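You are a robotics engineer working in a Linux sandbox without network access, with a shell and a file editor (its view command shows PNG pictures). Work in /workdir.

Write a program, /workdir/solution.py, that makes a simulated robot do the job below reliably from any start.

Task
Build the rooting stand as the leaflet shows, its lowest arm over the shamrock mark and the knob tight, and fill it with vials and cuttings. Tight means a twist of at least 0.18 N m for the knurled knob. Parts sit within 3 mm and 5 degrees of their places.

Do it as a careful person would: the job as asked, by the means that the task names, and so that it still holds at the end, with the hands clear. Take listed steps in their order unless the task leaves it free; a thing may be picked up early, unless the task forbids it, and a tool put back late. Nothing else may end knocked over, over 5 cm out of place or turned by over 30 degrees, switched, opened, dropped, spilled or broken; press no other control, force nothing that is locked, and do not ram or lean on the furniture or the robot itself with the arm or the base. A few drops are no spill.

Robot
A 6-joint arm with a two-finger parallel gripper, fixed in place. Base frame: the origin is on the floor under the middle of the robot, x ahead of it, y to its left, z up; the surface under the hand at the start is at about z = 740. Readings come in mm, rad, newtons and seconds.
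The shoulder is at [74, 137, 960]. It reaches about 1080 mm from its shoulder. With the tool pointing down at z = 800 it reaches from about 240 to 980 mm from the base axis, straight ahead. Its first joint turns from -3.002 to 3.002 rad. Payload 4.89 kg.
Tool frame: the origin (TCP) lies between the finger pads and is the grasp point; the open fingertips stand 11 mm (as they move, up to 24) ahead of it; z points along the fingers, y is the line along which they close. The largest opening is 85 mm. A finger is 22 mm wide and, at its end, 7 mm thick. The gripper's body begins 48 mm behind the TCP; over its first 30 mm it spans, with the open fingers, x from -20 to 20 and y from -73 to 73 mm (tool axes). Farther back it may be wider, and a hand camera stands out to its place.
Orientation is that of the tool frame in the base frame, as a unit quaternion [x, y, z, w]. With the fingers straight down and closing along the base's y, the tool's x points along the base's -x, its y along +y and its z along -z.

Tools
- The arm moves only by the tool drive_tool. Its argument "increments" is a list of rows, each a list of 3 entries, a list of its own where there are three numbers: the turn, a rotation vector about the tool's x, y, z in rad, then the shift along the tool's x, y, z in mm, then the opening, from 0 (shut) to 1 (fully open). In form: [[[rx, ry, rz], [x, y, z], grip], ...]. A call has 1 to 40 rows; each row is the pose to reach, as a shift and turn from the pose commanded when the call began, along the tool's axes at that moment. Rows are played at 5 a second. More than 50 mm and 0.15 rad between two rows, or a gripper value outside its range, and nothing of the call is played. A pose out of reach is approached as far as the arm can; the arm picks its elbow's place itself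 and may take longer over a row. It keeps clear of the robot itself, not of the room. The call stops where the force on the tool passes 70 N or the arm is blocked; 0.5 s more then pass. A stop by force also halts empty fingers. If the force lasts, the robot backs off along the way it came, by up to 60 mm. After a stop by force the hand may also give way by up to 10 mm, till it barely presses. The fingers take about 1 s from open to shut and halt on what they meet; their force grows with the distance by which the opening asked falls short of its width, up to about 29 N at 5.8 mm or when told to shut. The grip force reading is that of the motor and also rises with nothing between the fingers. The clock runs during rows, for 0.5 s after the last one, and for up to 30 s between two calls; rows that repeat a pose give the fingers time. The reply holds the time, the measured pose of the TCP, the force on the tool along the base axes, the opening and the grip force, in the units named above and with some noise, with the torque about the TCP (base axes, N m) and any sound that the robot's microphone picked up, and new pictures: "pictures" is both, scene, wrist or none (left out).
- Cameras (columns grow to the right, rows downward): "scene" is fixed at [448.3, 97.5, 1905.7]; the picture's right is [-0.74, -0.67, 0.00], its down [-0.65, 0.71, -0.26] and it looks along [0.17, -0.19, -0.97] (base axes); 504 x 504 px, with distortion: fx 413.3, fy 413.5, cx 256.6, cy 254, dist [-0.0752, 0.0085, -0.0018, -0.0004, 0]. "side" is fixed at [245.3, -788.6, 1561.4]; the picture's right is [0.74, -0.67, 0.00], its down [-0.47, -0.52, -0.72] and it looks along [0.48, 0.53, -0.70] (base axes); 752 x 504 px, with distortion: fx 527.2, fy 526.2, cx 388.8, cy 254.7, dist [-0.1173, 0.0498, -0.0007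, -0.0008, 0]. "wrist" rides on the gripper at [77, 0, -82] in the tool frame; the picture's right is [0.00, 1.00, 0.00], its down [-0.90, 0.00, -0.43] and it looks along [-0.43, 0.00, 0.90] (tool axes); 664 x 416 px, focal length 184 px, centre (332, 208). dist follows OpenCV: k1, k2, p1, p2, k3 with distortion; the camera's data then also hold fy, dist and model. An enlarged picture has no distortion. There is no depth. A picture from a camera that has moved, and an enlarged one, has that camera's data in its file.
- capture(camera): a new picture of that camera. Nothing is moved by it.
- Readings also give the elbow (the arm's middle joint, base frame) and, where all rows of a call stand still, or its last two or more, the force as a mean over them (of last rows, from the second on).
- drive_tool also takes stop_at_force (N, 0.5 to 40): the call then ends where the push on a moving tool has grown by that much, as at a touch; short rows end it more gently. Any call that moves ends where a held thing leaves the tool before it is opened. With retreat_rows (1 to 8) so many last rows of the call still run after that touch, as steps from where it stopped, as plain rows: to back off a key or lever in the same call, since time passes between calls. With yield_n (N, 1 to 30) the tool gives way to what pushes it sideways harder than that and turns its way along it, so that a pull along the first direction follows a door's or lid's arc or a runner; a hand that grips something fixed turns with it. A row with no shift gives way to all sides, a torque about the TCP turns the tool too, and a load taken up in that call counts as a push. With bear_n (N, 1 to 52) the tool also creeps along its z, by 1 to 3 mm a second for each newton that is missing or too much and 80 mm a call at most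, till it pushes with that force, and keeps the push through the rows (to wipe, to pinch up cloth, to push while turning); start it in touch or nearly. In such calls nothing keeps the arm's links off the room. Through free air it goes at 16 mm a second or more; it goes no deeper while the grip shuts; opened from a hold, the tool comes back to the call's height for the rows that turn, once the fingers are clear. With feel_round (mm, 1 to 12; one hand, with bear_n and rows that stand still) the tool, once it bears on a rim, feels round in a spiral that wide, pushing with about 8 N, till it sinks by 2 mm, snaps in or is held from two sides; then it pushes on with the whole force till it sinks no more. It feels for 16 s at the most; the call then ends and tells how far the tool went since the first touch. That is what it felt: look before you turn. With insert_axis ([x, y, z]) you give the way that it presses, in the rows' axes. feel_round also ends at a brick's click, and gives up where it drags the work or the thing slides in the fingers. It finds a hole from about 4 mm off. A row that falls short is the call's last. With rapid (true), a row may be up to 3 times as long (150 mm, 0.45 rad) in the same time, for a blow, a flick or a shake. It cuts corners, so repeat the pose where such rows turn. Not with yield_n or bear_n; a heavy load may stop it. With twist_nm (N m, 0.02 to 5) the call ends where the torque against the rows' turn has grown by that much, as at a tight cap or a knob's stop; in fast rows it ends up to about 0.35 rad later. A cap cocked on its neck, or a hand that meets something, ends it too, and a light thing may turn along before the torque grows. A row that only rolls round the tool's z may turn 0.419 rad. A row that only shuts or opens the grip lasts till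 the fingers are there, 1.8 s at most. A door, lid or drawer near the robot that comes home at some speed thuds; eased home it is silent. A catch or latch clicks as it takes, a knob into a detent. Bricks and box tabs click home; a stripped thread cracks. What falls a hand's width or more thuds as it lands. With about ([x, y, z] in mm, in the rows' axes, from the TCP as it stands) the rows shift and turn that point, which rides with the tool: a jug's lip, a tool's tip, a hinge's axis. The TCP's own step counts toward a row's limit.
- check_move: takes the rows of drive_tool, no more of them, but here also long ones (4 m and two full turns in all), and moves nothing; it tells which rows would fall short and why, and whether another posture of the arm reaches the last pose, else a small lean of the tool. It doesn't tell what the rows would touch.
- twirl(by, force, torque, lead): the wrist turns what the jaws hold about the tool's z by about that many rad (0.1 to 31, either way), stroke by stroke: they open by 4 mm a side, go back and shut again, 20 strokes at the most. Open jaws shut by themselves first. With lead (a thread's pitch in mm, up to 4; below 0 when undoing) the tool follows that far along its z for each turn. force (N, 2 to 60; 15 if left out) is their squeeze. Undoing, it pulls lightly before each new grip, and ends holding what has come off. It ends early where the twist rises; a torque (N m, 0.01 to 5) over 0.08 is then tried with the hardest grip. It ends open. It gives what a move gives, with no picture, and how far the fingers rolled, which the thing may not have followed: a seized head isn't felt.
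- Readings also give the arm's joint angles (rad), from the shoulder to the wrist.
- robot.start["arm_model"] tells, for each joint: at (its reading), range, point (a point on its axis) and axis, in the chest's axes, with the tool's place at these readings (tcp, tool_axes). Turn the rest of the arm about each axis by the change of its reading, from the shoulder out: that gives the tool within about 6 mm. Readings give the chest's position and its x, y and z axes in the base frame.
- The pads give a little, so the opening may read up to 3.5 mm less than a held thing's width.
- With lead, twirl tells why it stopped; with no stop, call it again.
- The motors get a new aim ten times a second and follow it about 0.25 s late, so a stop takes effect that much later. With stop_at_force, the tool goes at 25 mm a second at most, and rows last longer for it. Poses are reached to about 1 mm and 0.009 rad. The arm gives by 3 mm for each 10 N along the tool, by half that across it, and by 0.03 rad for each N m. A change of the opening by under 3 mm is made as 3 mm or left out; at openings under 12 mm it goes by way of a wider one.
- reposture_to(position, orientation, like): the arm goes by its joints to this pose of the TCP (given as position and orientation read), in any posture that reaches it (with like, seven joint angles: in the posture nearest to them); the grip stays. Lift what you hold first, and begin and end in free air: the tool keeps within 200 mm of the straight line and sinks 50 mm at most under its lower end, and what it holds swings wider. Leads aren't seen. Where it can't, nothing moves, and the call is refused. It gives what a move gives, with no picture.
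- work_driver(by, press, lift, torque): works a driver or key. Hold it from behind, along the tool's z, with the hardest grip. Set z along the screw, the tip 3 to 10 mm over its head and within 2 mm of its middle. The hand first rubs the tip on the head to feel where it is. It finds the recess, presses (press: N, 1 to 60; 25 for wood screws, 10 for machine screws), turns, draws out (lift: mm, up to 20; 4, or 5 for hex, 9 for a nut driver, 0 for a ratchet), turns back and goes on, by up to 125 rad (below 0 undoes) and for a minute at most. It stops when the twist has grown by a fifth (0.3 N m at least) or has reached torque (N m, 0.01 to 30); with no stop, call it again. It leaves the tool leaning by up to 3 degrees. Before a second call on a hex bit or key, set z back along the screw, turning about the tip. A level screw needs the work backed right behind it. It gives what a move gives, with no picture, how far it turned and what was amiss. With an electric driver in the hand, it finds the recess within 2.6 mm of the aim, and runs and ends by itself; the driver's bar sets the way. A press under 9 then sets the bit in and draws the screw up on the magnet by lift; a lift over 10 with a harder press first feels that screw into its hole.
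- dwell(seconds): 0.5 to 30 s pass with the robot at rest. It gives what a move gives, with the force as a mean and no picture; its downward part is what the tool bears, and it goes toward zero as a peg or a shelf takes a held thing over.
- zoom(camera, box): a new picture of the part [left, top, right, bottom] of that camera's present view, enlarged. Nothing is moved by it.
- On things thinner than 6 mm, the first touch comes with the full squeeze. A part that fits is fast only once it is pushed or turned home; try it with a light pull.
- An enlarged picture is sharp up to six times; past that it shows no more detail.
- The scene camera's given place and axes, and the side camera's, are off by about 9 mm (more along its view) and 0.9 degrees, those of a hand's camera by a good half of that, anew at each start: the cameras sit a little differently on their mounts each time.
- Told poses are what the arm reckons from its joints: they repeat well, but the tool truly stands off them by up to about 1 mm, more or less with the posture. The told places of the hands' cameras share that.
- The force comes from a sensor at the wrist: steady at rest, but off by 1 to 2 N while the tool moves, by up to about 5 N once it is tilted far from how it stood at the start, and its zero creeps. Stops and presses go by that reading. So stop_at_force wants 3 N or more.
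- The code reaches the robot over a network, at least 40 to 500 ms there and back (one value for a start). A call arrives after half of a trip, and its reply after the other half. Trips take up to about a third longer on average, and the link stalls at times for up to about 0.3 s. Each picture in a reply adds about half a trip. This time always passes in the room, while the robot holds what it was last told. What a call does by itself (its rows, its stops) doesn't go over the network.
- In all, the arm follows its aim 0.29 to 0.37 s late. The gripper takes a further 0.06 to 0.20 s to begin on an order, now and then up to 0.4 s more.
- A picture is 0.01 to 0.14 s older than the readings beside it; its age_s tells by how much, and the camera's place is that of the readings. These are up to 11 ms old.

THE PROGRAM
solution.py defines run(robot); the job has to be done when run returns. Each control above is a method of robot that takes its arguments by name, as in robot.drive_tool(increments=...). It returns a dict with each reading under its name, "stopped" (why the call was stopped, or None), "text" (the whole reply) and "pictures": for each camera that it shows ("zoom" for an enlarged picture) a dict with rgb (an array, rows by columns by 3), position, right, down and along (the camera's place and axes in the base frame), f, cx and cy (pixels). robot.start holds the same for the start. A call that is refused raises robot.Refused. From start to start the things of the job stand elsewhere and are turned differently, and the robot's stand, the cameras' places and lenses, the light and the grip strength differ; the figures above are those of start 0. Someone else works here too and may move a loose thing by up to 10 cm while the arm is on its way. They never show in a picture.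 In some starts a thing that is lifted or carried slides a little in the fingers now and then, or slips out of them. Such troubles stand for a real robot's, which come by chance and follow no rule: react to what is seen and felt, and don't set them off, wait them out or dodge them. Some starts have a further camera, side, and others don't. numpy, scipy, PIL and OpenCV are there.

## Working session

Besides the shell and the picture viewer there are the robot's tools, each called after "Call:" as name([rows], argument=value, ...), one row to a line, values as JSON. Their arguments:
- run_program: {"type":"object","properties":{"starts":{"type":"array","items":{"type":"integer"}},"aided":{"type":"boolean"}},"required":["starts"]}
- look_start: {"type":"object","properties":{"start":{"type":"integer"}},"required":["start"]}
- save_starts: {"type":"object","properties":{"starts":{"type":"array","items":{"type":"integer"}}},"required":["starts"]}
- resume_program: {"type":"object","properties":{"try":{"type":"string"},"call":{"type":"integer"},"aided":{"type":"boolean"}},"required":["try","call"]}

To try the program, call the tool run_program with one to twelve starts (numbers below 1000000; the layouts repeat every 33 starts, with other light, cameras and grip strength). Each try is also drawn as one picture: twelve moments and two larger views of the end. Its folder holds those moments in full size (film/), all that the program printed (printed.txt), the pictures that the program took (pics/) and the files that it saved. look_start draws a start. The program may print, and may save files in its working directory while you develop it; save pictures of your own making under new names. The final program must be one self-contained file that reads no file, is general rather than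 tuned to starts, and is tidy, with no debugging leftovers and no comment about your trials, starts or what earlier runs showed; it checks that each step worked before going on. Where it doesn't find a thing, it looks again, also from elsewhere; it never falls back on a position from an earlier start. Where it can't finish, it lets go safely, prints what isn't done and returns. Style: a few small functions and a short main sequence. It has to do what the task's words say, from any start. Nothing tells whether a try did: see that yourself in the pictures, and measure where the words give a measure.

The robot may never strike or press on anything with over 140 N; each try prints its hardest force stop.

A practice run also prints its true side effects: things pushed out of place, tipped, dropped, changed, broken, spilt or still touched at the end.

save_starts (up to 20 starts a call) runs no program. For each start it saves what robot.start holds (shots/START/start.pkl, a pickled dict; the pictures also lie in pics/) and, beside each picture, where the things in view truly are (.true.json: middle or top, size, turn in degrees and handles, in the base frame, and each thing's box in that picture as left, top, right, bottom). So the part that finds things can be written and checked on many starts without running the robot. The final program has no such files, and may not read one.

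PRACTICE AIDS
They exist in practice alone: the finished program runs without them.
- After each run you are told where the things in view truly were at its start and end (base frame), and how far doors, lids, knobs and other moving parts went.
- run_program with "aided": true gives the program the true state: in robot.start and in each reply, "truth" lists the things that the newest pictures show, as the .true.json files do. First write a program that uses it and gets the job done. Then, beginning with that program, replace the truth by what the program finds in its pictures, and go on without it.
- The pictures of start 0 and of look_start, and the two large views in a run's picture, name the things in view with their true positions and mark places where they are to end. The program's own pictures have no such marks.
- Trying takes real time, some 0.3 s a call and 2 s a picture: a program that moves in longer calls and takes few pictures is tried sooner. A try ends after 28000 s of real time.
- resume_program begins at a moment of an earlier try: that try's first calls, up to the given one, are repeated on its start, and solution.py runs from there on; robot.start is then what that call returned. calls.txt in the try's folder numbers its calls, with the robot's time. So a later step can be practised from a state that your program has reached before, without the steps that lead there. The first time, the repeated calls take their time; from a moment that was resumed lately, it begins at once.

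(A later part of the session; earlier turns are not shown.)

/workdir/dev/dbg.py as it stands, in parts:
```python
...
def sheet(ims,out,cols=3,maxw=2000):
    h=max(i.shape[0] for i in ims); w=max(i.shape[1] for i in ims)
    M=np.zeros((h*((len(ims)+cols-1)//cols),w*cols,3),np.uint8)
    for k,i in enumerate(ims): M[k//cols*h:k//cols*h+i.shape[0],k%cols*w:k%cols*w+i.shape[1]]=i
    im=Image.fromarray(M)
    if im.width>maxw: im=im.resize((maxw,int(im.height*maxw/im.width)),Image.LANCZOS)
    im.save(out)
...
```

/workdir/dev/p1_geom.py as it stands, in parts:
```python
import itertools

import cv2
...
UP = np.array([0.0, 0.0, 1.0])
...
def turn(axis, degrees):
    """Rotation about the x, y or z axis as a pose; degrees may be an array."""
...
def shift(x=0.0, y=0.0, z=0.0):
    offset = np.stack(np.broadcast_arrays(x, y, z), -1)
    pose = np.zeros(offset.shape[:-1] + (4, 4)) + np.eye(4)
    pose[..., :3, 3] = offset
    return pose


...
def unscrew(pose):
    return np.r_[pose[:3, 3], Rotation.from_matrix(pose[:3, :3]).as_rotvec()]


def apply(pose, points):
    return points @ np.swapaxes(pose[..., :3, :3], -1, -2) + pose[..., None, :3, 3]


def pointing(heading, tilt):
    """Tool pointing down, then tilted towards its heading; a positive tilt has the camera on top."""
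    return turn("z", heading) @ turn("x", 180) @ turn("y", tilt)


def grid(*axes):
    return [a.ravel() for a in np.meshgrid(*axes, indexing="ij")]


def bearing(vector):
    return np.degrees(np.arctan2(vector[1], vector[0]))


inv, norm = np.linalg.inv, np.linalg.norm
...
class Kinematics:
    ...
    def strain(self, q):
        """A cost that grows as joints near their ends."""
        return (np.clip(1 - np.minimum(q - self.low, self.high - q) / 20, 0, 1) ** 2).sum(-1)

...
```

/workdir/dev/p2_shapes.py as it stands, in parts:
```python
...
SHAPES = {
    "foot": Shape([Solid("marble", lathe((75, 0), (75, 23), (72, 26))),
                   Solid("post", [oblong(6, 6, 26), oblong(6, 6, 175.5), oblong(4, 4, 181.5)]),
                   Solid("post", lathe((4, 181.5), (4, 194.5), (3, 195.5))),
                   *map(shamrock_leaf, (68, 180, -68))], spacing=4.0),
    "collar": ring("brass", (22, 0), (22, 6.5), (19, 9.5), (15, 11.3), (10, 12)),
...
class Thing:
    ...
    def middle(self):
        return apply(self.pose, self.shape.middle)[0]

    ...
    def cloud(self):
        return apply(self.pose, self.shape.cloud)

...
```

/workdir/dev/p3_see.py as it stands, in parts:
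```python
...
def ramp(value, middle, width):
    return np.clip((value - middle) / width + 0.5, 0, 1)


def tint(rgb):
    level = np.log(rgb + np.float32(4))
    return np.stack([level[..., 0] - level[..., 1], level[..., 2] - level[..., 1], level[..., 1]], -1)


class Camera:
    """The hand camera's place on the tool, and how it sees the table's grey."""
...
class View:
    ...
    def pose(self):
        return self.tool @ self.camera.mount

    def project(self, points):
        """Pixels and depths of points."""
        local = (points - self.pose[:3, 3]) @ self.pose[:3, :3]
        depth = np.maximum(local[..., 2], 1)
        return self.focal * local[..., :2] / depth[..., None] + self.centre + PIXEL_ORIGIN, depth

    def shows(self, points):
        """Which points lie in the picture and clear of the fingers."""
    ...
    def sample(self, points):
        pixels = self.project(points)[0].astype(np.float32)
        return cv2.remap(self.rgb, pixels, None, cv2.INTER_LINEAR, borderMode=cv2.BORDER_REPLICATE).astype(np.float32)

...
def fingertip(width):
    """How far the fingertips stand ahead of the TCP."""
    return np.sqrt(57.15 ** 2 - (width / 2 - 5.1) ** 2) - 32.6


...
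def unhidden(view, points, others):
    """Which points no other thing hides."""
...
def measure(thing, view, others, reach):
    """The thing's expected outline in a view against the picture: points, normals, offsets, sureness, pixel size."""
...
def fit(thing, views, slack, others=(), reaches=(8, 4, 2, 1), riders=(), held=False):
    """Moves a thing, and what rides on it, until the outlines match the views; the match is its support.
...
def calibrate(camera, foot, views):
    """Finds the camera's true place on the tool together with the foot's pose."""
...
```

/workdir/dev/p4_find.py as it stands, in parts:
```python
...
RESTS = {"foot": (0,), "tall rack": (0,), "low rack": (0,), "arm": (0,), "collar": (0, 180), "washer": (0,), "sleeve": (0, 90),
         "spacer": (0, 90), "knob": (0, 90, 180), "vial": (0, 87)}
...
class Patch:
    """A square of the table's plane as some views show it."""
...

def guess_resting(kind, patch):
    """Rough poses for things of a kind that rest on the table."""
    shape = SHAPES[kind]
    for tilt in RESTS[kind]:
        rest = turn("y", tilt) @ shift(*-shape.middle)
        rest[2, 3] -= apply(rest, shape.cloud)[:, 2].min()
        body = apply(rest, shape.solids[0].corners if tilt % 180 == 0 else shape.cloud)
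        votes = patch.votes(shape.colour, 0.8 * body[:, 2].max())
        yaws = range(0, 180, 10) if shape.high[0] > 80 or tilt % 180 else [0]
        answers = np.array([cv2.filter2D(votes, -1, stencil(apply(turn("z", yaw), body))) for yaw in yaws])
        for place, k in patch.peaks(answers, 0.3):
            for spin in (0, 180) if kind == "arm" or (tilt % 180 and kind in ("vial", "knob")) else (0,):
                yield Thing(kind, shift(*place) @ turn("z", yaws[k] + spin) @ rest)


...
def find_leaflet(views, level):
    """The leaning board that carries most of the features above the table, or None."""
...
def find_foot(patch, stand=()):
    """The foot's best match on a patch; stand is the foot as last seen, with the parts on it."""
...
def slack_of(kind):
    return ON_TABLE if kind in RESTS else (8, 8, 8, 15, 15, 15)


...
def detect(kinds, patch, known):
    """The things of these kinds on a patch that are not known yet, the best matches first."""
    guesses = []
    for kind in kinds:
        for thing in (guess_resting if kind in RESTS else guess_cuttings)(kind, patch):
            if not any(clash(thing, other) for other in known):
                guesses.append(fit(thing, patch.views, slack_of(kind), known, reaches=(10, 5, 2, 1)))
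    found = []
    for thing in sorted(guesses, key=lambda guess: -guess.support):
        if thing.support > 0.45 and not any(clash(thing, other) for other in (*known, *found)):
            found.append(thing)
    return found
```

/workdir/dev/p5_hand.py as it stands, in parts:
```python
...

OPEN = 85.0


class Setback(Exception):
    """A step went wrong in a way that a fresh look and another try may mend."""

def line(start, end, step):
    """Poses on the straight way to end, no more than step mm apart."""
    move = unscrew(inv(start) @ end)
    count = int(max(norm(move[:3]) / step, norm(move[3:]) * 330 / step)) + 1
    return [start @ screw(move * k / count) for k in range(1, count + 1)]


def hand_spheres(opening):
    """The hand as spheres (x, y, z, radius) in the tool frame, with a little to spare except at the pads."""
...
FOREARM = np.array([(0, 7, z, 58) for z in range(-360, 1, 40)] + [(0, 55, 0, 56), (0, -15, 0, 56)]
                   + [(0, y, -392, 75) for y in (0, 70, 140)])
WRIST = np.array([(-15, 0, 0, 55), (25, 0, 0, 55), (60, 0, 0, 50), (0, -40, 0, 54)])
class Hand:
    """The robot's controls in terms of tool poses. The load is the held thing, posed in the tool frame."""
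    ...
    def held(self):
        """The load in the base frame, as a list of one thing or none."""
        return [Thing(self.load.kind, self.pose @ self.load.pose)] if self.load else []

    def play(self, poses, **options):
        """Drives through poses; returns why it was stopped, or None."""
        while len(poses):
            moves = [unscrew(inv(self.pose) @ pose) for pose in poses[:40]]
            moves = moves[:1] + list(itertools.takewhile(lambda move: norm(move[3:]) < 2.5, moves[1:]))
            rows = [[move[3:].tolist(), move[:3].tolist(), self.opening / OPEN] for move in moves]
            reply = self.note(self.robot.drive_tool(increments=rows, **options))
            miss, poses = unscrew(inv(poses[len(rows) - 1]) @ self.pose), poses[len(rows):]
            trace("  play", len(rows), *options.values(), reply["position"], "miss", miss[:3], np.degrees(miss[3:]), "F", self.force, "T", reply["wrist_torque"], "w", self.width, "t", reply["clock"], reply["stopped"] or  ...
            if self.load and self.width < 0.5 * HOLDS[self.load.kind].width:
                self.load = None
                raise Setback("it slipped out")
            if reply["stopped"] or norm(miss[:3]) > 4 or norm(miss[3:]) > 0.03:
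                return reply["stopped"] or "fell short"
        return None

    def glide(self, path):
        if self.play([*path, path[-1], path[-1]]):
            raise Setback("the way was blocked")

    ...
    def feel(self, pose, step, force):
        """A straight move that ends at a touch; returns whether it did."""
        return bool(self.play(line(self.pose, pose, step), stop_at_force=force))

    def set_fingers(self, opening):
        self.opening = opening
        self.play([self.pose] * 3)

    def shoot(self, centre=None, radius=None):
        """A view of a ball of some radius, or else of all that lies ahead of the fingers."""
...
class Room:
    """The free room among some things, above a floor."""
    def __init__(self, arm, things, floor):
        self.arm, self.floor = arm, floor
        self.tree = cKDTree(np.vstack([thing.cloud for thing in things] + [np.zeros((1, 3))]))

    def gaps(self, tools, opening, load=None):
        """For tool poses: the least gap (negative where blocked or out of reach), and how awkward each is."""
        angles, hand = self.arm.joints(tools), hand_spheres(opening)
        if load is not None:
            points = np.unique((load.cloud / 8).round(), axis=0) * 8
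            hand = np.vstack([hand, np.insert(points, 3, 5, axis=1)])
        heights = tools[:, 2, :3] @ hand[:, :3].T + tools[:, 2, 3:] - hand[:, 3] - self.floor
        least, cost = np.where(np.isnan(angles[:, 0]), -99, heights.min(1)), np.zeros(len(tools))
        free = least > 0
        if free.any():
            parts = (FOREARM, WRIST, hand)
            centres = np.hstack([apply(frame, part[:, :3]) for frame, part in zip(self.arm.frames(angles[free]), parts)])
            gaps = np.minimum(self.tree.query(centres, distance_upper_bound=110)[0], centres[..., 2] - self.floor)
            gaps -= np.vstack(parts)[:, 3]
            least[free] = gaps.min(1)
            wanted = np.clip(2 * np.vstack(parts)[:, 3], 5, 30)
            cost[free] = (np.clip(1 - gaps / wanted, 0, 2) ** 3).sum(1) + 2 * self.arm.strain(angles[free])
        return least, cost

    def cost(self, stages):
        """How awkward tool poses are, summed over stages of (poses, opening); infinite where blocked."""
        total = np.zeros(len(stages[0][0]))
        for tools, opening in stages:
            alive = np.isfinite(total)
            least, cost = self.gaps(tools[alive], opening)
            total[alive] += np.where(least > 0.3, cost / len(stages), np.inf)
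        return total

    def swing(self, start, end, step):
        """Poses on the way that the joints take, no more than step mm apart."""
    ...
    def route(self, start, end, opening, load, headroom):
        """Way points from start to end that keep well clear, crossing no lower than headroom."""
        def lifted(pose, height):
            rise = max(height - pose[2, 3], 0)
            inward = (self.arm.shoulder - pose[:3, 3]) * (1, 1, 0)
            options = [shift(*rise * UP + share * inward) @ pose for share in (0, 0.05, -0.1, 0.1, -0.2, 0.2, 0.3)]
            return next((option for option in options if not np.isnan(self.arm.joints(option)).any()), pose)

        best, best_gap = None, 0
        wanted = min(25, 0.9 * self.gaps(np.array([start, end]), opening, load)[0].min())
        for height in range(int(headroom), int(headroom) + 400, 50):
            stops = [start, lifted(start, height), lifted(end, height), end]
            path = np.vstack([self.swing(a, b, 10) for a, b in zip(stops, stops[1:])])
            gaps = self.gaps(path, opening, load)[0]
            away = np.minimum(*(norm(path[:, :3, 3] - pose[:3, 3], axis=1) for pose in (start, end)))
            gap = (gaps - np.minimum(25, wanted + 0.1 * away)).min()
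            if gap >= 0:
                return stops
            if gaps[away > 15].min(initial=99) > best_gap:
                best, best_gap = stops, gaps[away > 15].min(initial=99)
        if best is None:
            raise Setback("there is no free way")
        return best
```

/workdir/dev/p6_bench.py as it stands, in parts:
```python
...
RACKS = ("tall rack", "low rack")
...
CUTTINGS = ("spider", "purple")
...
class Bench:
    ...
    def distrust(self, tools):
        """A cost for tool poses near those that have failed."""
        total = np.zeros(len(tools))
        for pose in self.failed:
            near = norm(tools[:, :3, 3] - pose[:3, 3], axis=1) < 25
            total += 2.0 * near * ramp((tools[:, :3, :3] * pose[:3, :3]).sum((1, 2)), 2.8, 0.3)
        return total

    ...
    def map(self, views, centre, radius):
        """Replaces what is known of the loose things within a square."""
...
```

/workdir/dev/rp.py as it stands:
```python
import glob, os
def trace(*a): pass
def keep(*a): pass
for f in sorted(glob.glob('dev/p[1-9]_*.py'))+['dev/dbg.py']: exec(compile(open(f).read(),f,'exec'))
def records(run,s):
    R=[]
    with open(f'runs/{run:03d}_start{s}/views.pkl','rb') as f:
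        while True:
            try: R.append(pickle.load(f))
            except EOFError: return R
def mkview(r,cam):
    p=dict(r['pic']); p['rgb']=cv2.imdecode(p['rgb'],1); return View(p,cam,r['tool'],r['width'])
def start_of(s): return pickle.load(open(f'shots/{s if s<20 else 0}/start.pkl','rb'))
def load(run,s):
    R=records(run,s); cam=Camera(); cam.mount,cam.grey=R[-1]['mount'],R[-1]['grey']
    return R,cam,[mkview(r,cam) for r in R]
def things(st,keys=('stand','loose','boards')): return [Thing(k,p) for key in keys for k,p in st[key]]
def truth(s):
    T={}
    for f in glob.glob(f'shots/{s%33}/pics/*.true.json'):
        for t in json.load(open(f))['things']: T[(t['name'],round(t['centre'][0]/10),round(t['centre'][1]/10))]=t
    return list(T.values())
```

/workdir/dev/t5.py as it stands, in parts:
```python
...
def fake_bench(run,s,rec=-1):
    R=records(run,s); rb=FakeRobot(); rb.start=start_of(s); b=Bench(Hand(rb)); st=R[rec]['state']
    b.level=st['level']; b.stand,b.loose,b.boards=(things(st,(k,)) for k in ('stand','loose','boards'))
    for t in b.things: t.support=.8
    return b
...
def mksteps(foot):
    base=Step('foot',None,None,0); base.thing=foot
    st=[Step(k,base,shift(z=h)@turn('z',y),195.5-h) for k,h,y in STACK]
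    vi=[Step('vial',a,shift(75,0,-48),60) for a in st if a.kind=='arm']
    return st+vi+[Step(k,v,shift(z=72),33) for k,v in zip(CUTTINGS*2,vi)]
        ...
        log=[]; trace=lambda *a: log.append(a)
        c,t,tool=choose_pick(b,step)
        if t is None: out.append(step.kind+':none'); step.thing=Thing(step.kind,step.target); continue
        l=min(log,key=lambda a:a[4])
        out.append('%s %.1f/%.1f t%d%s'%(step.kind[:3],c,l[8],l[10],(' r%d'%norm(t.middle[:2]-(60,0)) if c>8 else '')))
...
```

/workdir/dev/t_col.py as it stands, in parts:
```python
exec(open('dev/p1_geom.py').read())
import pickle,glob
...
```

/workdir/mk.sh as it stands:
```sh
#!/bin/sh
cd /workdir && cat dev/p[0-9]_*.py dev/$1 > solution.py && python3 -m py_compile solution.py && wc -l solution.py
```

```bash
cd /workdir && python3 - <<'E'
s=open('dev/p5_hand.py').read()
a=s.index("            parts = (FOREARM, WRIST, hand)"); b=s.index("    def cost(self, stages)")
s=s[:a]+'''            parts = (FOREARM, WRIST, hand)
            centres = np.hstack([apply(frame, part[:, :3]) for frame, part in zip(self.arm.frames(angles[free]), parts)])
            radii, gaps = np.vstack(parts)[:, 3], centres[..., 2] - self.floor
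            for group, reach in ((radii < 10, 32), (radii >= 10, 95)):
                gaps[:, group] = np.minimum(gaps[:, group], self.tree.query(centres[:, group], distance_upper_bound=reach)[0])
            least[free] = (gaps - radii).min(1)
            crowding = np.clip(1 - (gaps - radii) / np.clip(2 * radii, 5, 30), 0, 2) ** 3
            cost[free] = crowding.sum(1) + 2 * self.arm.strain(angles[free])
        return least, cost

'''+s[b:]
s=s.replace("self.tree = cKDTree(np.vstack([thing.cloud for thing in things] + [np.zeros((1, 3))]))","self.tree = cKDTree(np.vstack([np.zeros((1, 3))] + [thing.cloud for thing in things]), 32, balanced_tree=False)")
open('dev/p5_hand.py','w').write(s)
E
cat > dev/p7_plan.py <<'E'


# ---------------------------------------------------------------- choosing grips

SPARE = 14.0    # how much wider than a thing the fingers open
BACK = 45.0     # how far from a thing the hand stands before and after gripping it
DETOUR = 12.0   # the cost of putting a thing down for another grip


def pad_chord(grip, width, wall):
    """How much of the wall's line of contact is sure to lie on the pads."""
    heights = np.arange(wall[0], wall[1], 0.25)
    lines = np.stack(np.broadcast_arrays(np.array([[-1.0], [1.0]]), 0, heights), -1)
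    x, _, z = np.moveaxis(apply(inv(grip), lines), -1, 0)
    return 0.25 * ((abs(x) < 11) & (z < fingertip(width)) & (z > fingertip(width) - 36)).all(0).sum()


class Hold:
    """The grips for a kind of thing as tool poses in its frame, the best first.

    The pads close across width on the wall between two heights, their lowest corner at one of the given heights.
    """

    def __init__(self, kind, width, wall, heights, best_tilts):
        self.width, self.spins, options = width, turn("z", np.arange(0, 360, 360 if kind == "arm" else 12)), []
        for tilt, height, depth in itertools.product(range(-126, 127, 9), heights, (0, -3, -6, 4)):
            side = 1 if tilt >= 0 else -1
            corner = shift(side * (min(0.23 * (abs(tilt) - 48), 9) + depth), 0, height)
            grip = corner @ pointing(0, tilt) @ shift(11 * side, 0, -fingertip(width))
            chord, cost = pad_chord(grip, width, wall), abs(np.subtract(best_tilts, tilt)).min() / 50
            if kind == "arm" and depth == 0:
                options += [(shift(place) @ turn("z", way) @ grip, cost + place / 40)
                            for place in (0, 15, 30, 45, 60) for way in (0, 180)]
            elif kind != "arm" and chord >= 3:
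                options.append((grip, cost + 8 / min(chord, 12) + abs(depth) / 8))
        grips, costs = map(np.array, zip(*options))
        spheres = hand_spheres(width)
        squeeze = spheres[:, 3] - cKDTree(SHAPES[kind].cloud).query(apply(grips, spheres[:, :3]))[0]
        costs += np.clip(squeeze - 0.7, 0, None).sum(1) / 3
        self.grips, self.costs = grips[np.argsort(costs)], np.sort(costs)


HOLDS = {hold[0]: Hold(*hold) for hold in (
    ("collar", 44, (0, 6.5), [1.5], [54]), ("washer", 32, (1, 8), [1.5], [45]), ("spacer", 28, (1, 15), [3], [50]),
    ("sleeve", 28, (1, 39), [14, 24], [54]), ("knob", 30.6, (0, 17), [4], [0]), ("arm", 35.4, (0, 12), [1.5], [45]),
    ("vial", 30, (60, 72), [62], [0]),
    ("spider", 26, (0, 13.5), [2], [-72, 85]), ("purple", 26, (0, 13.5), [2], [-72, 85]))}
REVERSIBLE = ("sleeve", "spacer", "washer", "arm")


class Step:
    """A thing to put on the stand: its seat on an earlier step's thing, and how far above the seat it comes free."""

    def __init__(self, kind, host, seat, way):
        self.kind, self.host, self.seat, self.way, self.thing = kind, host, seat, way, None

    @property
    def target(self):
        return self.host.thing.pose @ self.seat


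def raised(poses, height):
    return shift(z=height) @ poses


def backed(poses, way=BACK):
    return poses @ shift(z=-way)


def frames_of(thing):
    """The poses that describe a thing equally well; the first spin has the y axis level."""
    poses = [thing.pose]
    if thing.kind in REVERSIBLE and thing.pose[2, 2] < 0.7:
        poses.append(thing.pose @ shift(z=thing.shape.high[2]) @ turn("x", 180))
    if thing.kind != "arm":
        poses = [pose @ turn("z", bearing(pose[2, :2])) for pose in poses]
    return np.vstack([pose @ HOLDS[thing.kind].spins for pose in poses])


def pick_costs(bench, room, thing, tools):
    width = HOLDS[thing.kind].width
    stages = [(tools, width)] + [(backed(tools, way), width + SPARE) for way in (0, 20, BACK)]
    return room.cost(stages + [(raised(tools, height), width) for height in (20, BACK)]) + bench.distrust(tools)


def place_costs(bench, room, step, tools):
    width = HOLDS[step.kind].width
    stages = [(raised(tools, height), width) for height in np.linspace(0, step.way + 15, 3 + int(step.way / 40))]
    costs = room.cost(stages + [(backed(tools, way), width + SPARE) for way in (0, 20, BACK)])
    if step.kind == "knob":
        costs[norm(tools[:, :2, 3] - step.target[:2, 3], axis=1) + 50 * (1 + tools[:, 2, 2]) > 2.5] = np.inf
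    return costs + bench.distrust(tools)


def pairs(frames, grips):
    return (frames[:, None] @ grips).reshape(-1, 4, 4)


def choose_pick(bench, step):
    """The cost, thing, frame and grip of the best way to take something for a step."""
    hold, room, best = HOLDS[step.kind], bench.room(), (np.inf, None, None, None)
    things = {thing: bench.room(without=thing) for thing in bench.loose if thing.kind == step.kind}
    for first in range(0, len(hold.grips), 10):
        grips, costs = hold.grips[first:first + 10], hold.costs[first:first + 10]
        if costs[0] + 1 > best[0]:
            break
        placing = place_costs(bench, room, step, pairs(step.target @ hold.spins, grips)).reshape(-1, len(grips)).min(0)
        for thing, around in things.items():
            frames = frames_of(thing)
            totals = pick_costs(bench, around, thing, pairs(frames, grips)).reshape(-1, len(grips))
            totals += costs + np.minimum(placing, DETOUR) + 20 * max(0.7 - thing.support, 0)
            i, j = np.unravel_index(totals.argmin(), totals.shape)
            if totals[i, j] < best[0]:
                best = (totals[i, j], thing, frames[i], grips[j])
                note = (thing.kind, thing.middle.round(), "cost", best[0], "grip", costs[j], "place", placing[j], "tilt", round(bearing([-grips[j, 2, 2], grips[j, 2, 0]])), "at", grips[j, :3, 3].round())  # dev
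    if best[1]: trace("choice", *note)  # dev
    return best
E
sed -i 's/c,t,tool=choose_pick/c,t,fr,gr=choose_pick/; s/l=min(log,key=lambda a:a\[4\])/l=log[-1]/' dev/t5.py
cat > dev/t6.py <<'E'
exec(open('dev/t5.py').read())
b=fake_bench(10,0); S=mksteps(b.stand[0]); b.loose=[t for t in b.loose if t.kind in RACKS]
for step in S:
    if step.kind in CUTTINGS:
        h=HOLDS[step.kind]; T=pairs(step.target@h.spins,h.grips); room=b.room()
        print(step.target[:3,3].round(),[(w,int((room.gaps(f(T,w),o)[0]>.3).sum())) for f,w,o in ((raised,0,26),(raised,24,26),(raised,48,26),(backed,0,40),(backed,20,40),(backed,45,40))],np.isfinite(place_costs(b,room,step,T)).sum())
    step.thing=Thing(step.kind,step.target); b.stand.append(step.thing)
E
python3 dev/t6.py; python3 dev/t5.py 10:0
```

```text
[653. -53. 841.] [(0, 953), (24, 1270), (48, 1602), (0, 906), (20, 1117), (45, 1363)] 881
[ 723. -133.  870.] [(0, 1238), (24, 1546), (48, 1768), (0, 1196), (20, 1349), (45, 1478)] 1114
[803. -63. 898.] [(0, 1179), (24, 1336), (48, 1432), (0, 1163), (20, 1235), (45, 1265)] 1071
[733.  17. 925.] [(0, 1526), (24, 1651), (48, 1712), (0, 1525), (20, 1569), (45, 1609)] 1454
{'collar': 68, 'washer': 86, 'spacer': 116, 'sleeve': 232, 'knob': 116, 'arm': 290, 'vial': 110, 'spider': 116, 'purple': 116}
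0 11s col 4.4/0.2 t54 | sle 0.8/0.1 t54 | arm 0.6/0.2 t36 | spa 1.0/0.1 t45 | arm 0.2/0.0 t45 | spa 1.0/0.1 t45 | arm 0.4/0.0 t36 | spa 1.0/0.0 t45 | arm 0.4/0.0 t36 | was 2.4/0.1 t45 | kno 0.9/0.0 t0 | via 1.3/0.2 t9 | via 1.2/0.4 t0 | via 1.2/0.3 t0 | via 1.5/0.1 t-18 | spi 1.4/0.3 t72 | pur 1.0/0.1 t-72 | spi 13.2/inf t-90 r898 | pur 13.3/inf t-99 r975
```

```bash
cd /workdir && sed -i "s/out.append('%s %.1f\/%.1f t%d%s'.*/c>5 and out.append('%s%d %.1f\/%.1f t%d r%d'%(step.kind,len(b.stand),c,l[8],l[10],norm(t.middle[:2]-(60,0))))/" dev/t5.py && sed -i "s/if t is None: out.append(step.kind+':none');/if t is None: out.append(step.kind+':none'+str([(int(norm(t.middle[:2]-(60,0))),int((bearing(t.pose[:3,0 if t.kind=='arm' else 2])-bearing(t.middle-(60,0,0))+180)%360-180)) for t in b.loose if t.kind==step.kind]));/" dev/t5.py && (python3 dev/t5.py 10:0 10:2 11:3 11:4 11:5 11:6 11:7 10:8 11:9 > /tmp/a.txt & python3 dev/t5.py 10:10 10:11 9:12 11:13 11:14 11:16 10:17 11:18 11:19 > /tmp/b.txt; wait; cat /tmp/a.txt /tmp/b.txt)
```

```text
{'collar': 68, 'washer': 86, 'spacer': 116, 'sleeve': 232, 'knob': 116, 'arm': 290, 'vial': 110, 'spider': 116, 'purple': 116}
0 11s spider18 13.2/inf t-90 r898 | purple19 13.3/inf t-99 r975
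2 12s 
3 13s spider18 13.6/inf t117 r944 | purple19 15.0/inf t-99 r708
4 8s arm:none[(1006, 73)]
5 8s collar1 15.3/inf t27 r788
6 10s 
7 10s 
8 11s 
9 9s arm:none[(972, -100)] | purple18 13.4/inf t108 r998
{'collar': 68, 'washer': 86, 'spacer': 116, 'sleeve': 232, 'knob': 116, 'arm': 290, 'vial': 110, 'spider': 116, 'purple': 116}
10 14s arm:none[] | knob10 15.8/inf t-126 r505 | purple18 14.5/inf t117 r1022
11 9s collar:none[(597, 131)]
12 13s spider16 13.4/inf t117 r846 | spider:none[(712, -15)]
13 10s purple19 13.9/inf t117 r948
14 11s spider18 13.3/inf t-99 r977
16 9s collar:none[(795, -145)]
17 11s sleeve:none[] | arm:none[(957, 79)]
18 8s 
19 8s collar1 5.3/0.6 t-45 r776 | arm:none[(1010, -80)]
```

```bash
cd /workdir && cat > dev/t7.py <<'E'
exec(open('dev/t5.py').read())
def near_views(run,s,p,n=2,size=300,rad=90):
    R,cam,V=load(run,s); T=things(R[-1]['state']); out=[]
    c=[(v.focal/v.project(p)[1]*min(1,.2+v.shows(p+np.array([[0,0,0],[40,0,0],[-40,0,0],[0,40,0],[0,-40,0.]])).mean()**3)*len(np.flatnonzero(unhidden(v,p[None]+20*UP,T[-1:]))),k) for k,v in enumerate(V)]
    for _,k in sorted(c)[::-1][:n]:
        v=V[k]; u,d=v.project(p); h=v.focal*rad/d; sc=size/(2*h)
        M=np.array([[sc,0,size/2-sc*u[0]],[0,sc,size/2-sc*u[1]]]); out.append(cv2.warpAffine(v.rgb,M,(size,size),flags=cv2.INTER_CUBIC))
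    return out
if sys.argv[0].endswith('t7.py'):
  ims=[]
  for a in sys.argv[1:]:
    run,s,kind,r=a.split(':'); b=fake_bench(int(run),int(s))
    t=min([t for t in b.loose if t.kind==kind],key=lambda t:abs(norm(t.middle[:2]-(60,0))-float(r)))
    print(a,t.middle.round(),t.pose[:3,2].round(2),[(o.kind,round(cKDTree(o.cloud).query(t.cloud)[0].min())) for o in b.things if o is not t and cKDTree(o.cloud).query(t.cloud)[0].min()<40])
    ims+=near_views(int(run),int(s),t.middle)
  sheet(ims,'pics/a.png',6)
E
python3 dev/t7.py 10:11:collar:597 11:16:collar:795 11:5:collar:788 11:19:collar:776 9:12:spider:712 9:12:spider:846 11:3:purple:708 11:3:spider:944 11:13:purple:948
```

```text
10:11:collar:597 [-38. 590. 746.] [-0. -0. -1.] []
11:16:collar:795 [138. 792. 746.] [ 0. -0. -1.] []
11:5:collar:788 [461. 679. 746.] [-0. -0.  1.] [('foot', 27), ('spider', 0), ('leaflet', 40)]
11:19:collar:776 [ 805. -218.  747.] [-0.  0.  1.] []
9:12:spider:712 [764. 103. 755.] [ 0.99 -0.12  0.06] [('purple', 0), ('leaflet', 10)]
9:12:spider:846 [906. -30. 754.] [-0.02  0.99  0.14] [('leaflet', 39)]
11:3:purple:708 [656. 383. 772.] [-0.64  0.48  0.6 ] [('tall rack', 2), ('low rack', 1)]
11:3:spider:944 [801. 585. 755.] [0.07 0.99 0.12] []
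11:13:purple:948 [804. 588. 756.] [0.36 0.93 0.07] []
```

View /workdir/pics/a.png

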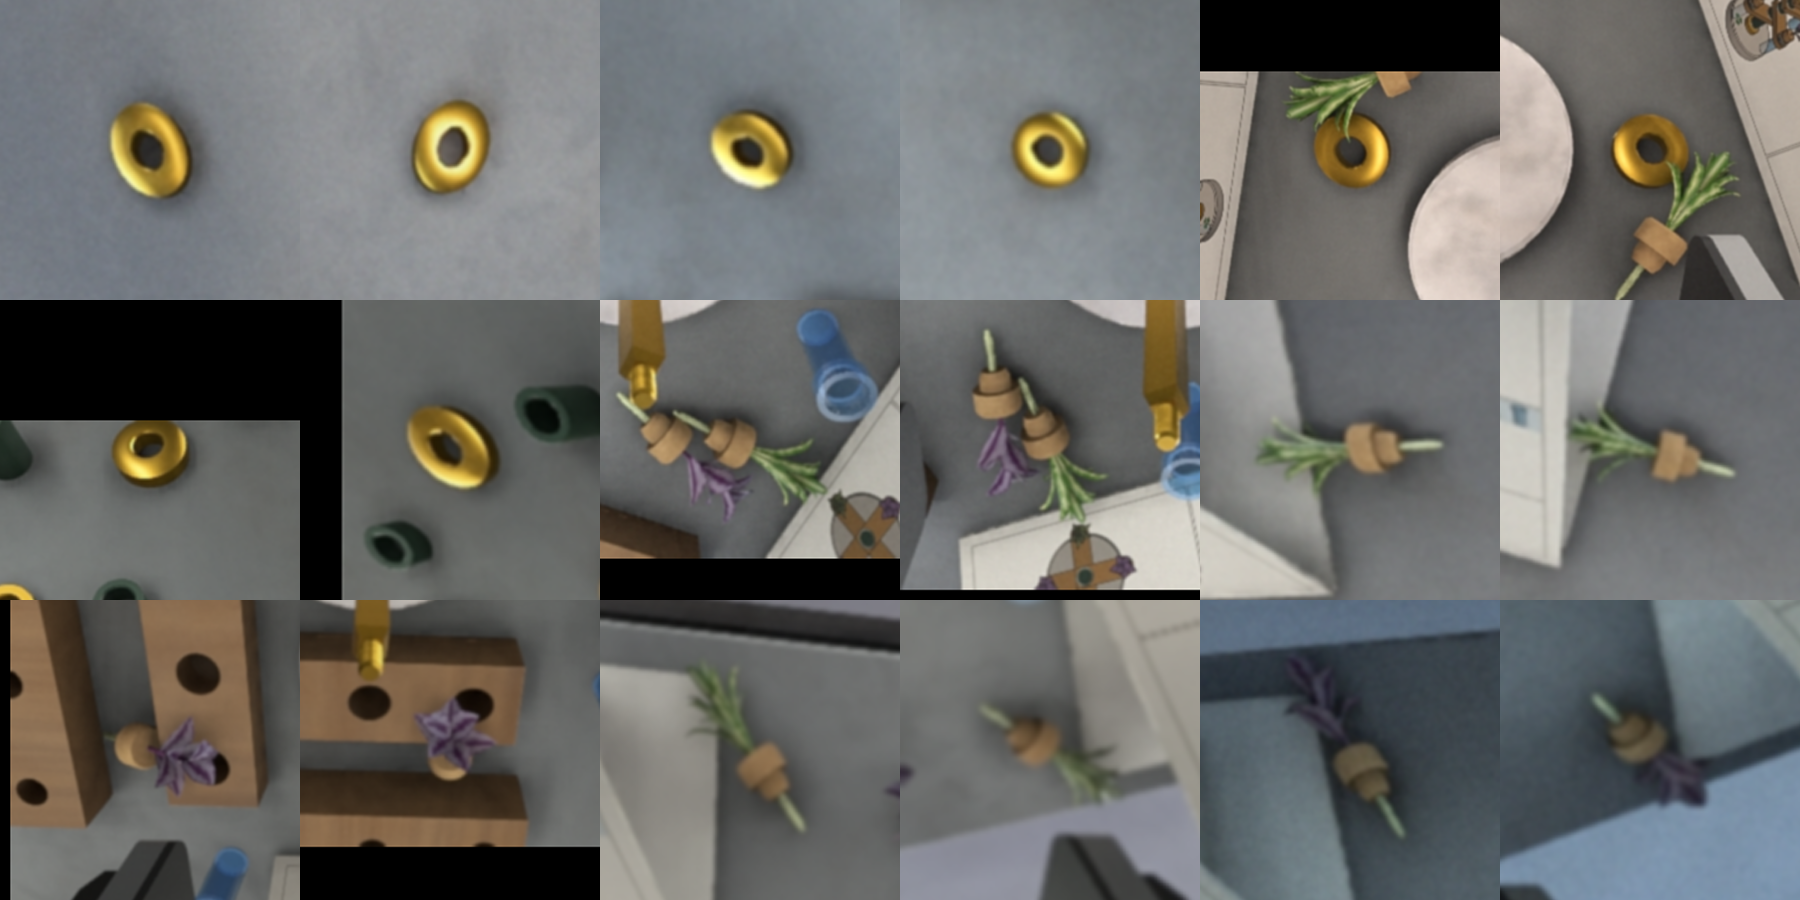

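```bash
cd /workdir && cat > dev/p6_bench.py <<'E'


# ---------------------------------------------------------------- keeping track of the table

RACKS = ("tall rack", "low rack")
PARTS = ("arm", "collar", "washer", "sleeve", "spacer", "knob", "vial")
CUTTINGS = ("spider", "purple")
LEAFLET_TOP = 260


class Bench:
    """What is known of the table: the stand (foot first), the loose things and the leaflet."""

    def __init__(self, hand):
        self.hand, self.level, self.stand, self.loose, self.boards, self.failed = hand, 740.0, [], [], None, []
        scene = hand.robot.start["pictures"]["scene"]
        aim = scene["position"] + np.multiply(scene["along"], (self.level - scene["position"][2]) / scene["along"][2])
        self.facing = np.clip(bearing(aim - hand.arm.shoulder), -62, 62)
        self.centre = self.polar(self.facing, 600, 0)[:3, 3]

    @property
    def things(self):
        return [*self.stand, *self.loose, *(self.boards or ())]

    @property
    def screens(self):
        return self.things + self.hand.held

    def room(self, without=None):
        floor = self.level + (LEAFLET_TOP if self.boards is None else 0)
        return Room(self.hand.arm, [thing for thing in self.things if thing is not without], floor)

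    def distrust(self, tools):
        """A cost for tool poses near those that have failed."""
        total = np.zeros(len(tools))
        for pose in self.failed:
            near = norm(tools[:, :3, 3] - pose[:3, 3], axis=1) < 25
            total += 2.0 * near * ramp((tools[:, :3, :3] * pose[:3, :3]).sum((1, 2)), 2.8, 0.3)
        return total

    def polar(self, azimuth, radius, height):
        return shift(*self.hand.arm.shoulder[:2], self.level + height) @ turn("z", azimuth) @ shift(radius)

    def first_free(self, poses, gap=5):
        """The first of some poses at which the hand stands free, or None."""
        gaps = self.room().gaps(np.array(poses), self.hand.span, self.hand.load)[0]
        return poses[np.argmax(gaps > gap)] if gaps.max() > gap else None

    def travel(self, pose):
        """Goes to a pose over the things on the table."""
        hand, room = self.hand, self.room()
        far = norm(pose[:2, 3] - hand.pose[:2, 3]) > 110
        stops = room.route(hand.pose, pose, hand.span, hand.load, self.level + (150 if far else 0))
        hand.glide([pose for start, end in zip(stops, stops[1:]) for pose in room.swing(start, end, 45)])

    def visit(self, poses, centre=None, radius=None):
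        """Views from those of the poses that can be reached."""
        views = []
        for pose in poses:
            if self.first_free([pose]) is not None:
                with contextlib.suppress(Blocked):
                    self.travel(pose)
                    views.append(self.hand.shoot(centre, radius))
        if not views:
            raise Setback("there is no place to look from")
        return views

    def survey_views(self):
        rings = ((480, 180, 0, (-51, -17, 17, 51)), (720, 180, -5, (46, 23, 0, -23, -46)),
                 (800, 20, 10, (-40, -20, 0, 20, 40)))
        return self.visit([self.polar(self.facing + azimuth, radius, 370) @ pointing(heading, tilt)
                           for radius, heading, tilt, azimuths in rings for azimuth in azimuths])

    def round_views(self, centre, distance, radius, count=6):
        """Views of a centre, with the camera aimed at it from several sides."""
        azimuth, poses = bearing(centre - self.hand.arm.shoulder), []
        for heading, tilts in ((60, (45, 60)), (90, (0, 25)), (135, (-5, -20)), (180, (0, -20)), (270, (0, 25)), (300, (45, 60))):
            lenses = pointing(azimuth + heading, np.array(tilts)) @ self.hand.camera.mount
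            lenses[:, :3, 3] = centre - distance * lenses[:, :3, 2]
            poses.append(self.first_free(lenses @ inv(self.hand.camera.mount)))
        poses = [pose for pose in poses if pose is not None]
        return self.visit([poses[k] for k in np.unique(np.arange(count) * len(poses) // count) if poses], centre, radius)

    def learn_grey(self, views, centre):
        points = centre + np.insert(np.stack(grid(*[np.arange(-250, 250, 8.0)] * 2), -1), 2, 0, axis=1)[None]
        self.hand.camera.grey = np.median(np.vstack([tint(view.sample(points))[view.shows(points)] for view in views]), 0)

    def get_bearings(self):
        """Finds the foot and the camera's true place, then maps everything."""
        hand = self.hand
        hand.set_fingers(OPEN)
        views = self.survey_views()
        self.learn_grey(views, self.centre)
        foot = find_foot(Patch(views, self.centre, 600, self.level))
        if foot is None:
            raise Setback("the foot is not to be seen")
        close = self.round_views(foot.middle, 335, 125)
        self.learn_grey(close, foot.pose[:3, 3])
        foot = find_foot(Patch(close, foot.middle, 220, self.level)) or foot
        for some in (close, close + views):
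            calibrate(hand.camera, foot, some)
        fit(foot, close, (3, 3, 1, 0.01, 0.01, 3), reaches=(2, 1))
        trace("calibrated", foot.support, foot.pose[:3, 3], unscrew(inv(Camera().mount) @ hand.camera.mount), "facing", self.facing)  # dev
        if foot.support < 0.65:
            raise Setback("the foot's pictures do not agree")
        self.level, self.stand = foot.pose[2, 3], [foot]
        self.boards = [board for board in [find_leaflet(views + close, self.level)] if board]
        self.map(views + close, self.centre, 720)

    def map(self, views, centre, radius):
        """Replaces what is known of the loose things within a square."""
        whole = radius > 500
        self.loose = [thing for thing in self.loose if abs(thing.middle - centre)[:2].max() > radius - 50
                      or thing.kind in RACKS and not whole and self.is_there(thing, views)]
        patch = Patch(views, centre, radius, self.level, self.boards)
        for kinds in (RACKS, PARTS, CUTTINGS):
            self.loose += detect(kinds, patch, self.things)
        if whole:
            self.spots = patch.points[::10, ::10][ndimage.minimum_filter(patch.grey, 45)[::10, ::10] > 0.5]
        trace("map", [(thing.kind, thing.middle.round(), round(thing.support, 2)) for thing in self.things if abs(thing.middle - centre)[:2].max() < radius])  # dev

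    def is_there(self, thing, views):
        """False if the views show that a thing has gone from its place."""
        sure = np.hstack([measure(thing, view, set(self.screens) - {thing}, 2.5)[3] for view in views])
        return len(sure) < 30 or sure.mean() > 0.35

    def rescan(self, centre):
        """Looks anew at what lies around a place."""
        centre = np.r_[centre[:2], self.level]
        views = self.round_views(centre, 380, 230, 4)
        if not self.is_there(self.stand[0], views):
            self.find_stand()
        self.map(views, centre, 210)

    def find_stand(self):
        """Finds the stand after it has been moved."""
        views = self.round_views(self.stand[0].middle, 400, 210)
        foot = find_foot(Patch(views, self.stand[0].middle, 260, self.level, self.hand.held), self.stand)
        if foot is None or foot.support < 0.5:
            raise Setback("the stand is not to be seen")
        move = foot.pose @ inv(self.stand[0].pose)
        trace("stand moved", foot.support, foot.pose[:3, 3], unscrew(inv(self.stand[0].pose) @ foot.pose))  # dev
        for part in self.stand:
            part.pose = move @ part.pose

    def refit_stand(self, views):
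        """Corrects the stand's pose by some views; if it has been moved, finds it and calls for a new plan."""
        foot, before = self.stand[0], self.stand[0].pose
        if not self.is_there(foot, views):
            self.find_stand()
            raise Setback("the stand has been moved")
        fit(foot, views, (3, 3, 0.3, 0.01, 0.01, 0.7), self.screens, (4, 2, 1), self.stand[1:])
        trace("stand", foot.support, unscrew(inv(before) @ foot.pose)[:3], np.degrees(unscrew(inv(before) @ foot.pose)[5]))  # dev
E
cat > dev/p8_act.py <<'E'


# ---------------------------------------------------------------- handling things

def home_in(bench, thing, grip):
    """Brings the open hand in front of a loose thing, measuring its pose on the way."""
    hand, before = bench.hand, thing.middle
    front = backed(thing.pose @ grip)
    hover = bench.first_free([raised(backed(front, back), rise) for rise, back in ((80, 0), (50, 40), (0, 80), (0, 40))])
    bench.travel(front if hover is None else hover)
    views = [hand.shoot(thing.middle, 120)]
    fit(thing, views, slack_of(thing.kind), bench.things, (6, 3, 1))
    near = [other for other in bench.loose if other.kind not in CUTTINGS and norm(other.middle - before) < 120]
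    trace("hover", thing.support, thing.middle - before, [other.kind for other in near if not bench.is_there(other, views)])  # dev
    if thing.support < 0.4 or norm(thing.middle - before) > 8 or not all(bench.is_there(other, views) for other in near):
        bench.rescan(before)
        raise Setback("things have been moved")
    bench.travel(backed(thing.pose @ grip))
    views.append(hand.shoot(thing.middle, thing.shape.radius + 10))
    fit(thing, views, slack_of(thing.kind), bench.things, (4, 2, 1))
    trace("front", thing.support, thing.middle - before)  # dev
    if thing.support < 0.4:
        bench.rescan(before)
        raise Setback("it is no longer there")


def take(bench, thing, grip):
    """Grips a loose thing and lifts it."""
    hand, width = bench.hand, HOLDS[thing.kind].width
    bench.failed.append(thing.pose @ grip)
    hand.opening = width + SPARE
    home_in(bench, thing, grip)
    tool = thing.pose @ grip
    hand.move(backed(tool, 30))
    hand.feel(tool, 4, 5)
    if norm(hand.pose[:3, 3] - tool[:3, 3]) < 3:
        hand.set_fingers(width - SQUEEZE)
    if not -4.5 < hand.width - width < 2.5:
        let_go(hand, width)
        bench.rescan(thing.middle)
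        raise Setback("the grip missed")
    bench.loose.remove(thing)
    hand.load = Thing(thing.kind, inv(hand.pose) @ thing.pose)
    hand.feel(raised(hand.pose, BACK), 5, 12)
    bench.failed.pop()


def let_go(hand, width):
    hand.load = None
    hand.set_fingers(width + SPARE)
    hand.move(backed(hand.pose), step=10)


def measure_load(bench):
    """Corrects the held thing's pose in the fingers."""
    hand = bench.hand
    thing, = hand.held
    view = hand.shoot(thing.middle, thing.shape.radius + 12)
    for slack, reaches in (((2, 0.3, 2, 0.5, 2, 0.5), (3, 2, 1)), ((6, 0.5, 6, 2, 20, 2), (12, 8, 4, 2, 1))):
        guess = fit(Thing(thing.kind, hand.held[0].pose), [view], slack, reaches=reaches, held=True)
        thing = guess if guess.support > thing.support + 0.05 else thing
        if thing.support > 0.7:
            break
    change = unscrew(inv(hand.pose) @ thing.pose @ inv(hand.load.pose))  # dev
    trace("load", thing.support, (inv(hand.pose) @ thing.pose - hand.load.pose)[:3, 3], np.degrees(change[3:]))  # dev
    if thing.support > 0.35:
        hand.load.pose = inv(hand.pose) @ thing.pose
    return thing.support > 0.35


def put_down(bench):
    """Lays the held thing on a free spot within easy reach."""
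    hand, room, kind = bench.hand, bench.room(), bench.hand.load.kind
    clear = room.tree.query(bench.spots)[0]
    spots = bench.spots[np.argsort(abs(norm(bench.spots - hand.arm.shoulder, axis=1) - 600) - 2 * np.minimum(clear, 130))]
    frames, costs = [], []
    for (k, tilt), drop in itertools.product(enumerate(RESTS.get(kind, (83,))), (0, 4, 8)):
        spins = HOLDS[kind].spins if tilt % 180 else np.eye(4)[None]
        frames.append(pairs(pairs(shift(*spots[:40:8].T), turn("z", np.arange(0, 360, 30))),
                            raised(resting(kind, tilt), drop) @ spins))
        costs += [3 * k + drop] * len(frames[-1])
    frames = np.vstack(frames)
    costs = costs + pick_costs(bench, room, hand.load, frames @ inv(hand.load.pose))
    thing = Thing(kind, frames[costs.argmin()])
    tool = thing.pose @ inv(hand.load.pose)
    trace("put down", kind, thing.middle, costs.min())  # dev
    if np.isinf(costs.min()):
        raise Setback("there is no way to put it down")
    bench.travel(raised(tool, BACK))
    hand.move(raised(tool, 20))
    hand.feel(raised(tool, -12), 2, 4)
    let_go(hand, HOLDS[kind].width)
    bench.rescan(thing.middle)


def line_up(bench, step):
    """Carries the held thing over its seat and measures both; returns the tool pose that seats it."""
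    hand, spins = bench.hand, HOLDS[step.kind].spins
    costs = place_costs(bench, bench.room(), step, step.target @ spins @ inv(hand.load.pose))
    if np.isinf(costs.min()):
        return None

    def seated():
        return step.target @ spins[costs.argmin()] @ inv(hand.load.pose)

    top, foot = max(part.cloud[:, 2].max() for part in bench.stand), bench.stand[0]
    rise = top + 20 - Thing(step.kind, step.target).cloud[:, 2].min()
    bench.failed.append(seated())
    if rise > step.way + 35:
        bench.travel(raised(seated(), rise))
        bench.refit_stand([hand.shoot(foot.middle, 130)])
    entry = apply(step.target, UP * (step.way + SHAPES[step.kind].low[2] - 30))[0]
    sides = [bench.first_free([raised(seated(), step.way + up) @ shift(0, side, -20) for up in (20, 45, 70, 110)])
             for side in (-45, 45)]
    views = bench.visit([pose for pose in sides if pose is not None] or [raised(seated(), rise)], entry, 85)
    bench.refit_stand(views)
    host = step.host.thing
    if host is not foot:
        before = host.middle  # dev
        fit(host, views, (1.5, 1.5, 0.5, 0.5, 0.5, 1.5), bench.screens, (3, 2, 1))
        trace("host", host.support, host.middle - before)  # dev
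    return seated() if measure_load(bench) else None


def slide_home(hand, tool, way):
    """Lowers the held thing to the pose that seats it, giving way to what it rubs on; returns the way left."""
    idle, aside = hand.force, np.zeros(3)
    for force in (5, 5, 7, 9, 11):
        height = hand.pose[2, 3] - tool[2, 3]
        stops = [(max(min(height, way - 26), 6), 2), (6, 5), (-2.5, 1.5)]
        path = [hand.pose]
        for end, pace in stops:
            if end < height:
                path += line(path[-1], shift(*aside) @ raised(tool, end), pace)
        hand.play(path[1:], stop_at_force=force)
        if hand.pose[2, 3] - tool[2, 3] < 2:
            break
        aside = (hand.pose[:3, 3] - tool[:3, 3] + 0.15 * (hand.force - idle)) * (1, 1, 0)
        hand.play([shift(*aside) @ raised(tool, hand.pose[2, 3] - tool[2, 3] + 1)] * 2)
    trace("slid", hand.pose[:3, 3] - tool[:3, 3], hand.force - idle)  # dev
    return hand.pose[2, 3] - tool[2, 3]


def screw_home(hand, tool, way):
    """Sets the knob on the stud and turns it tight; returns the way left."""
    hand.feel(raised(tool, way - 8), 1, 4)
    hand.load = None
    for _ in range(5):
        reply = hand.note(hand.robot.twirl(by=31, force=20, torque=0.23, lead=1.25))
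        trace("twirl", reply["text"].replace("\n", " | "), hand.pose[:3, 3] - tool[:3, 3])  # dev
        if "torque" in str(reply["stopped"]) or hand.pose[2, 3] - tool[2, 3] < 1.5:
            break
    return hand.pose[2, 3] - tool[2, 3]


def is_seated(bench, step):
    """Whether a picture shows the step's thing at its seat; if so, it counts as a part of the stand."""
    thing = Thing(step.kind, step.target)
    views = [bench.hand.shoot(thing.middle, thing.shape.radius + 20)]
    fit(thing, views, (1, 1, 1, 1, 1, 3), bench.things, (3, 2, 1))
    off = unscrew(inv(step.target) @ thing.pose)
    trace("seated", step.kind, thing.support, off[:3], np.degrees(off[3:]))  # dev
    if thing.support > 0.35:
        step.thing = Thing(step.kind, step.target @ turn("z", np.degrees(off[5]) * (step.kind == "arm")))
        bench.stand.append(step.thing)
    return step.thing is not None


def deliver(bench, step):
    """Seats the held thing."""
    hand = bench.hand
    tool = line_up(bench, step)
    if tool is None:
        put_down(bench)
        raise Setback("it needs another grip")
    bench.travel(raised(tool, step.way + 18))
    hand.move(raised(tool, step.way + 5), step=10)
    if (screw_home if step.kind == "knob" else slide_home)(hand, tool, step.way) > 3:
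        hand.feel(raised(hand.pose, step.way + 20 - (hand.pose[2, 3] - tool[2, 3])), 5, 15)
        raise Setback("it did not go home")
    let_go(hand, HOLDS[step.kind].width)
    if not is_seated(bench, step):
        raise Setback("it is not at its seat")
    bench.failed.pop()


def do_step(bench, step):
    if bench.hand.load is None:
        _, thing, frame, grip = choose_pick(bench, step)
        if thing is None:
            raise Setback("none can be taken")
        thing.pose = frame
        take(bench, thing, grip)
    deliver(bench, step)
E
cat > dev/main.py <<'E'


# ---------------------------------------------------------------- the job

# From the foot up: each part, the height of its seat over the table, and its turn from the shamrock.
STACK = (("collar", 26, 0), ("sleeve", 38, 0), ("arm", 78, 0), ("spacer", 90, 0), ("arm", 106, 90),
         ("spacer", 118, 0), ("arm", 134, 180), ("spacer", 146, 0), ("arm", 162, 270), ("washer", 174, 0),
         ("knob", 183, 0))


def leaflet_steps(foot):
    base = Step("foot", None, None, 0)
    base.thing = foot
    stack = [Step(kind, base, shift(z=height) @ turn("z", yaw), foot.shape.high[2] - height) for kind, height, yaw in STACK]
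    vials = [Step("vial", arm, shift(75, 0, -48), 60) for arm in stack if arm.kind == "arm"]
    return stack + vials + [Step(kind, vial, shift(z=72), 33) for kind, vial in zip(CUTTINGS * 2, vials)]


def run(robot):
    global _BENCH  # dev
    bench = Bench(Hand(robot))
    _BENCH = bench  # dev
    bench.get_bearings()
    for k, step in enumerate(leaflet_steps(bench.stand[0])):
        for attempt in range(4):
            trace("STEP", k, step.kind, attempt)  # dev
            try:
                do_step(bench, step)
                break
            except Setback as trouble:
                trace("SETBACK", trouble)  # dev
                print(k, step.kind, trouble)
        else:
            return
    bench.hand.move(raised(bench.hand.pose, 80))
    print("done")
E
python3 - <<'E'
s=open('dev/p5_hand.py').read()
s=s.replace('''def line(start, end, step):''','''class Blocked(Setback):
    """The hand did not get where it was sent."""


def line(start, end, step):''')
s=s.replace('raise Setback("the way was blocked")','raise Blocked("the way was blocked")').replace('raise Setback("there is no free way")','raise Blocked("there is no free way")')
s=s.replace('''    def play(self, poses''','''    @property
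    def span(self):
        return self.width if self.load else self.opening

    def play(self, poses''')
s=s.replace("self.width < 0.5 * HOLDS[self.load.kind].width","self.width < self.opening + 2")
s=s.replace("OPEN = 85.0\n","OPEN = 85.0\nSQUEEZE = 9.0   # how much narrower than a thing the fingers are told to be\n")
open('dev/p5_hand.py','w').write(s)
s=open('dev/p1_geom.py').read()
s=s.replace("import itertools\n","import contextlib\nimport itertools\n")
open('dev/p1_geom.py','w').write(s)
s=open('dev/p4_find.py').read()
s=s.replace('''        rest = turn("y", tilt) @ shift(*-shape.middle)
        rest[2, 3] -= apply(rest, shape.cloud)[:, 2].min()
''','''        rest = resting(kind, tilt)
''')
s=s.replace('''def guess_resting(''','''def resting(kind, tilt):
    """The pose of a thing that rests at a tilt with its middle over the origin; leaves give way."""
    shape = SHAPES[kind]
    pose = turn("y", tilt) @ shift(*-shape.middle)
    return shift(z=-min(apply(pose, solid.corners)[:, 2].min() for solid in shape.solids if solid.crisp)) @ pose


def guess_resting(''')
s=s.replace("sorted(guesses, key=lambda guess: -guess.support)","sorted(guesses, key=lambda guess: 0.12 * (guess.pose[2, 2] < -0.9) - guess.support)")
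open('dev/p4_find.py','w').write(s)
E
./mk.sh main.py
```

```text
1331 solution.py
```

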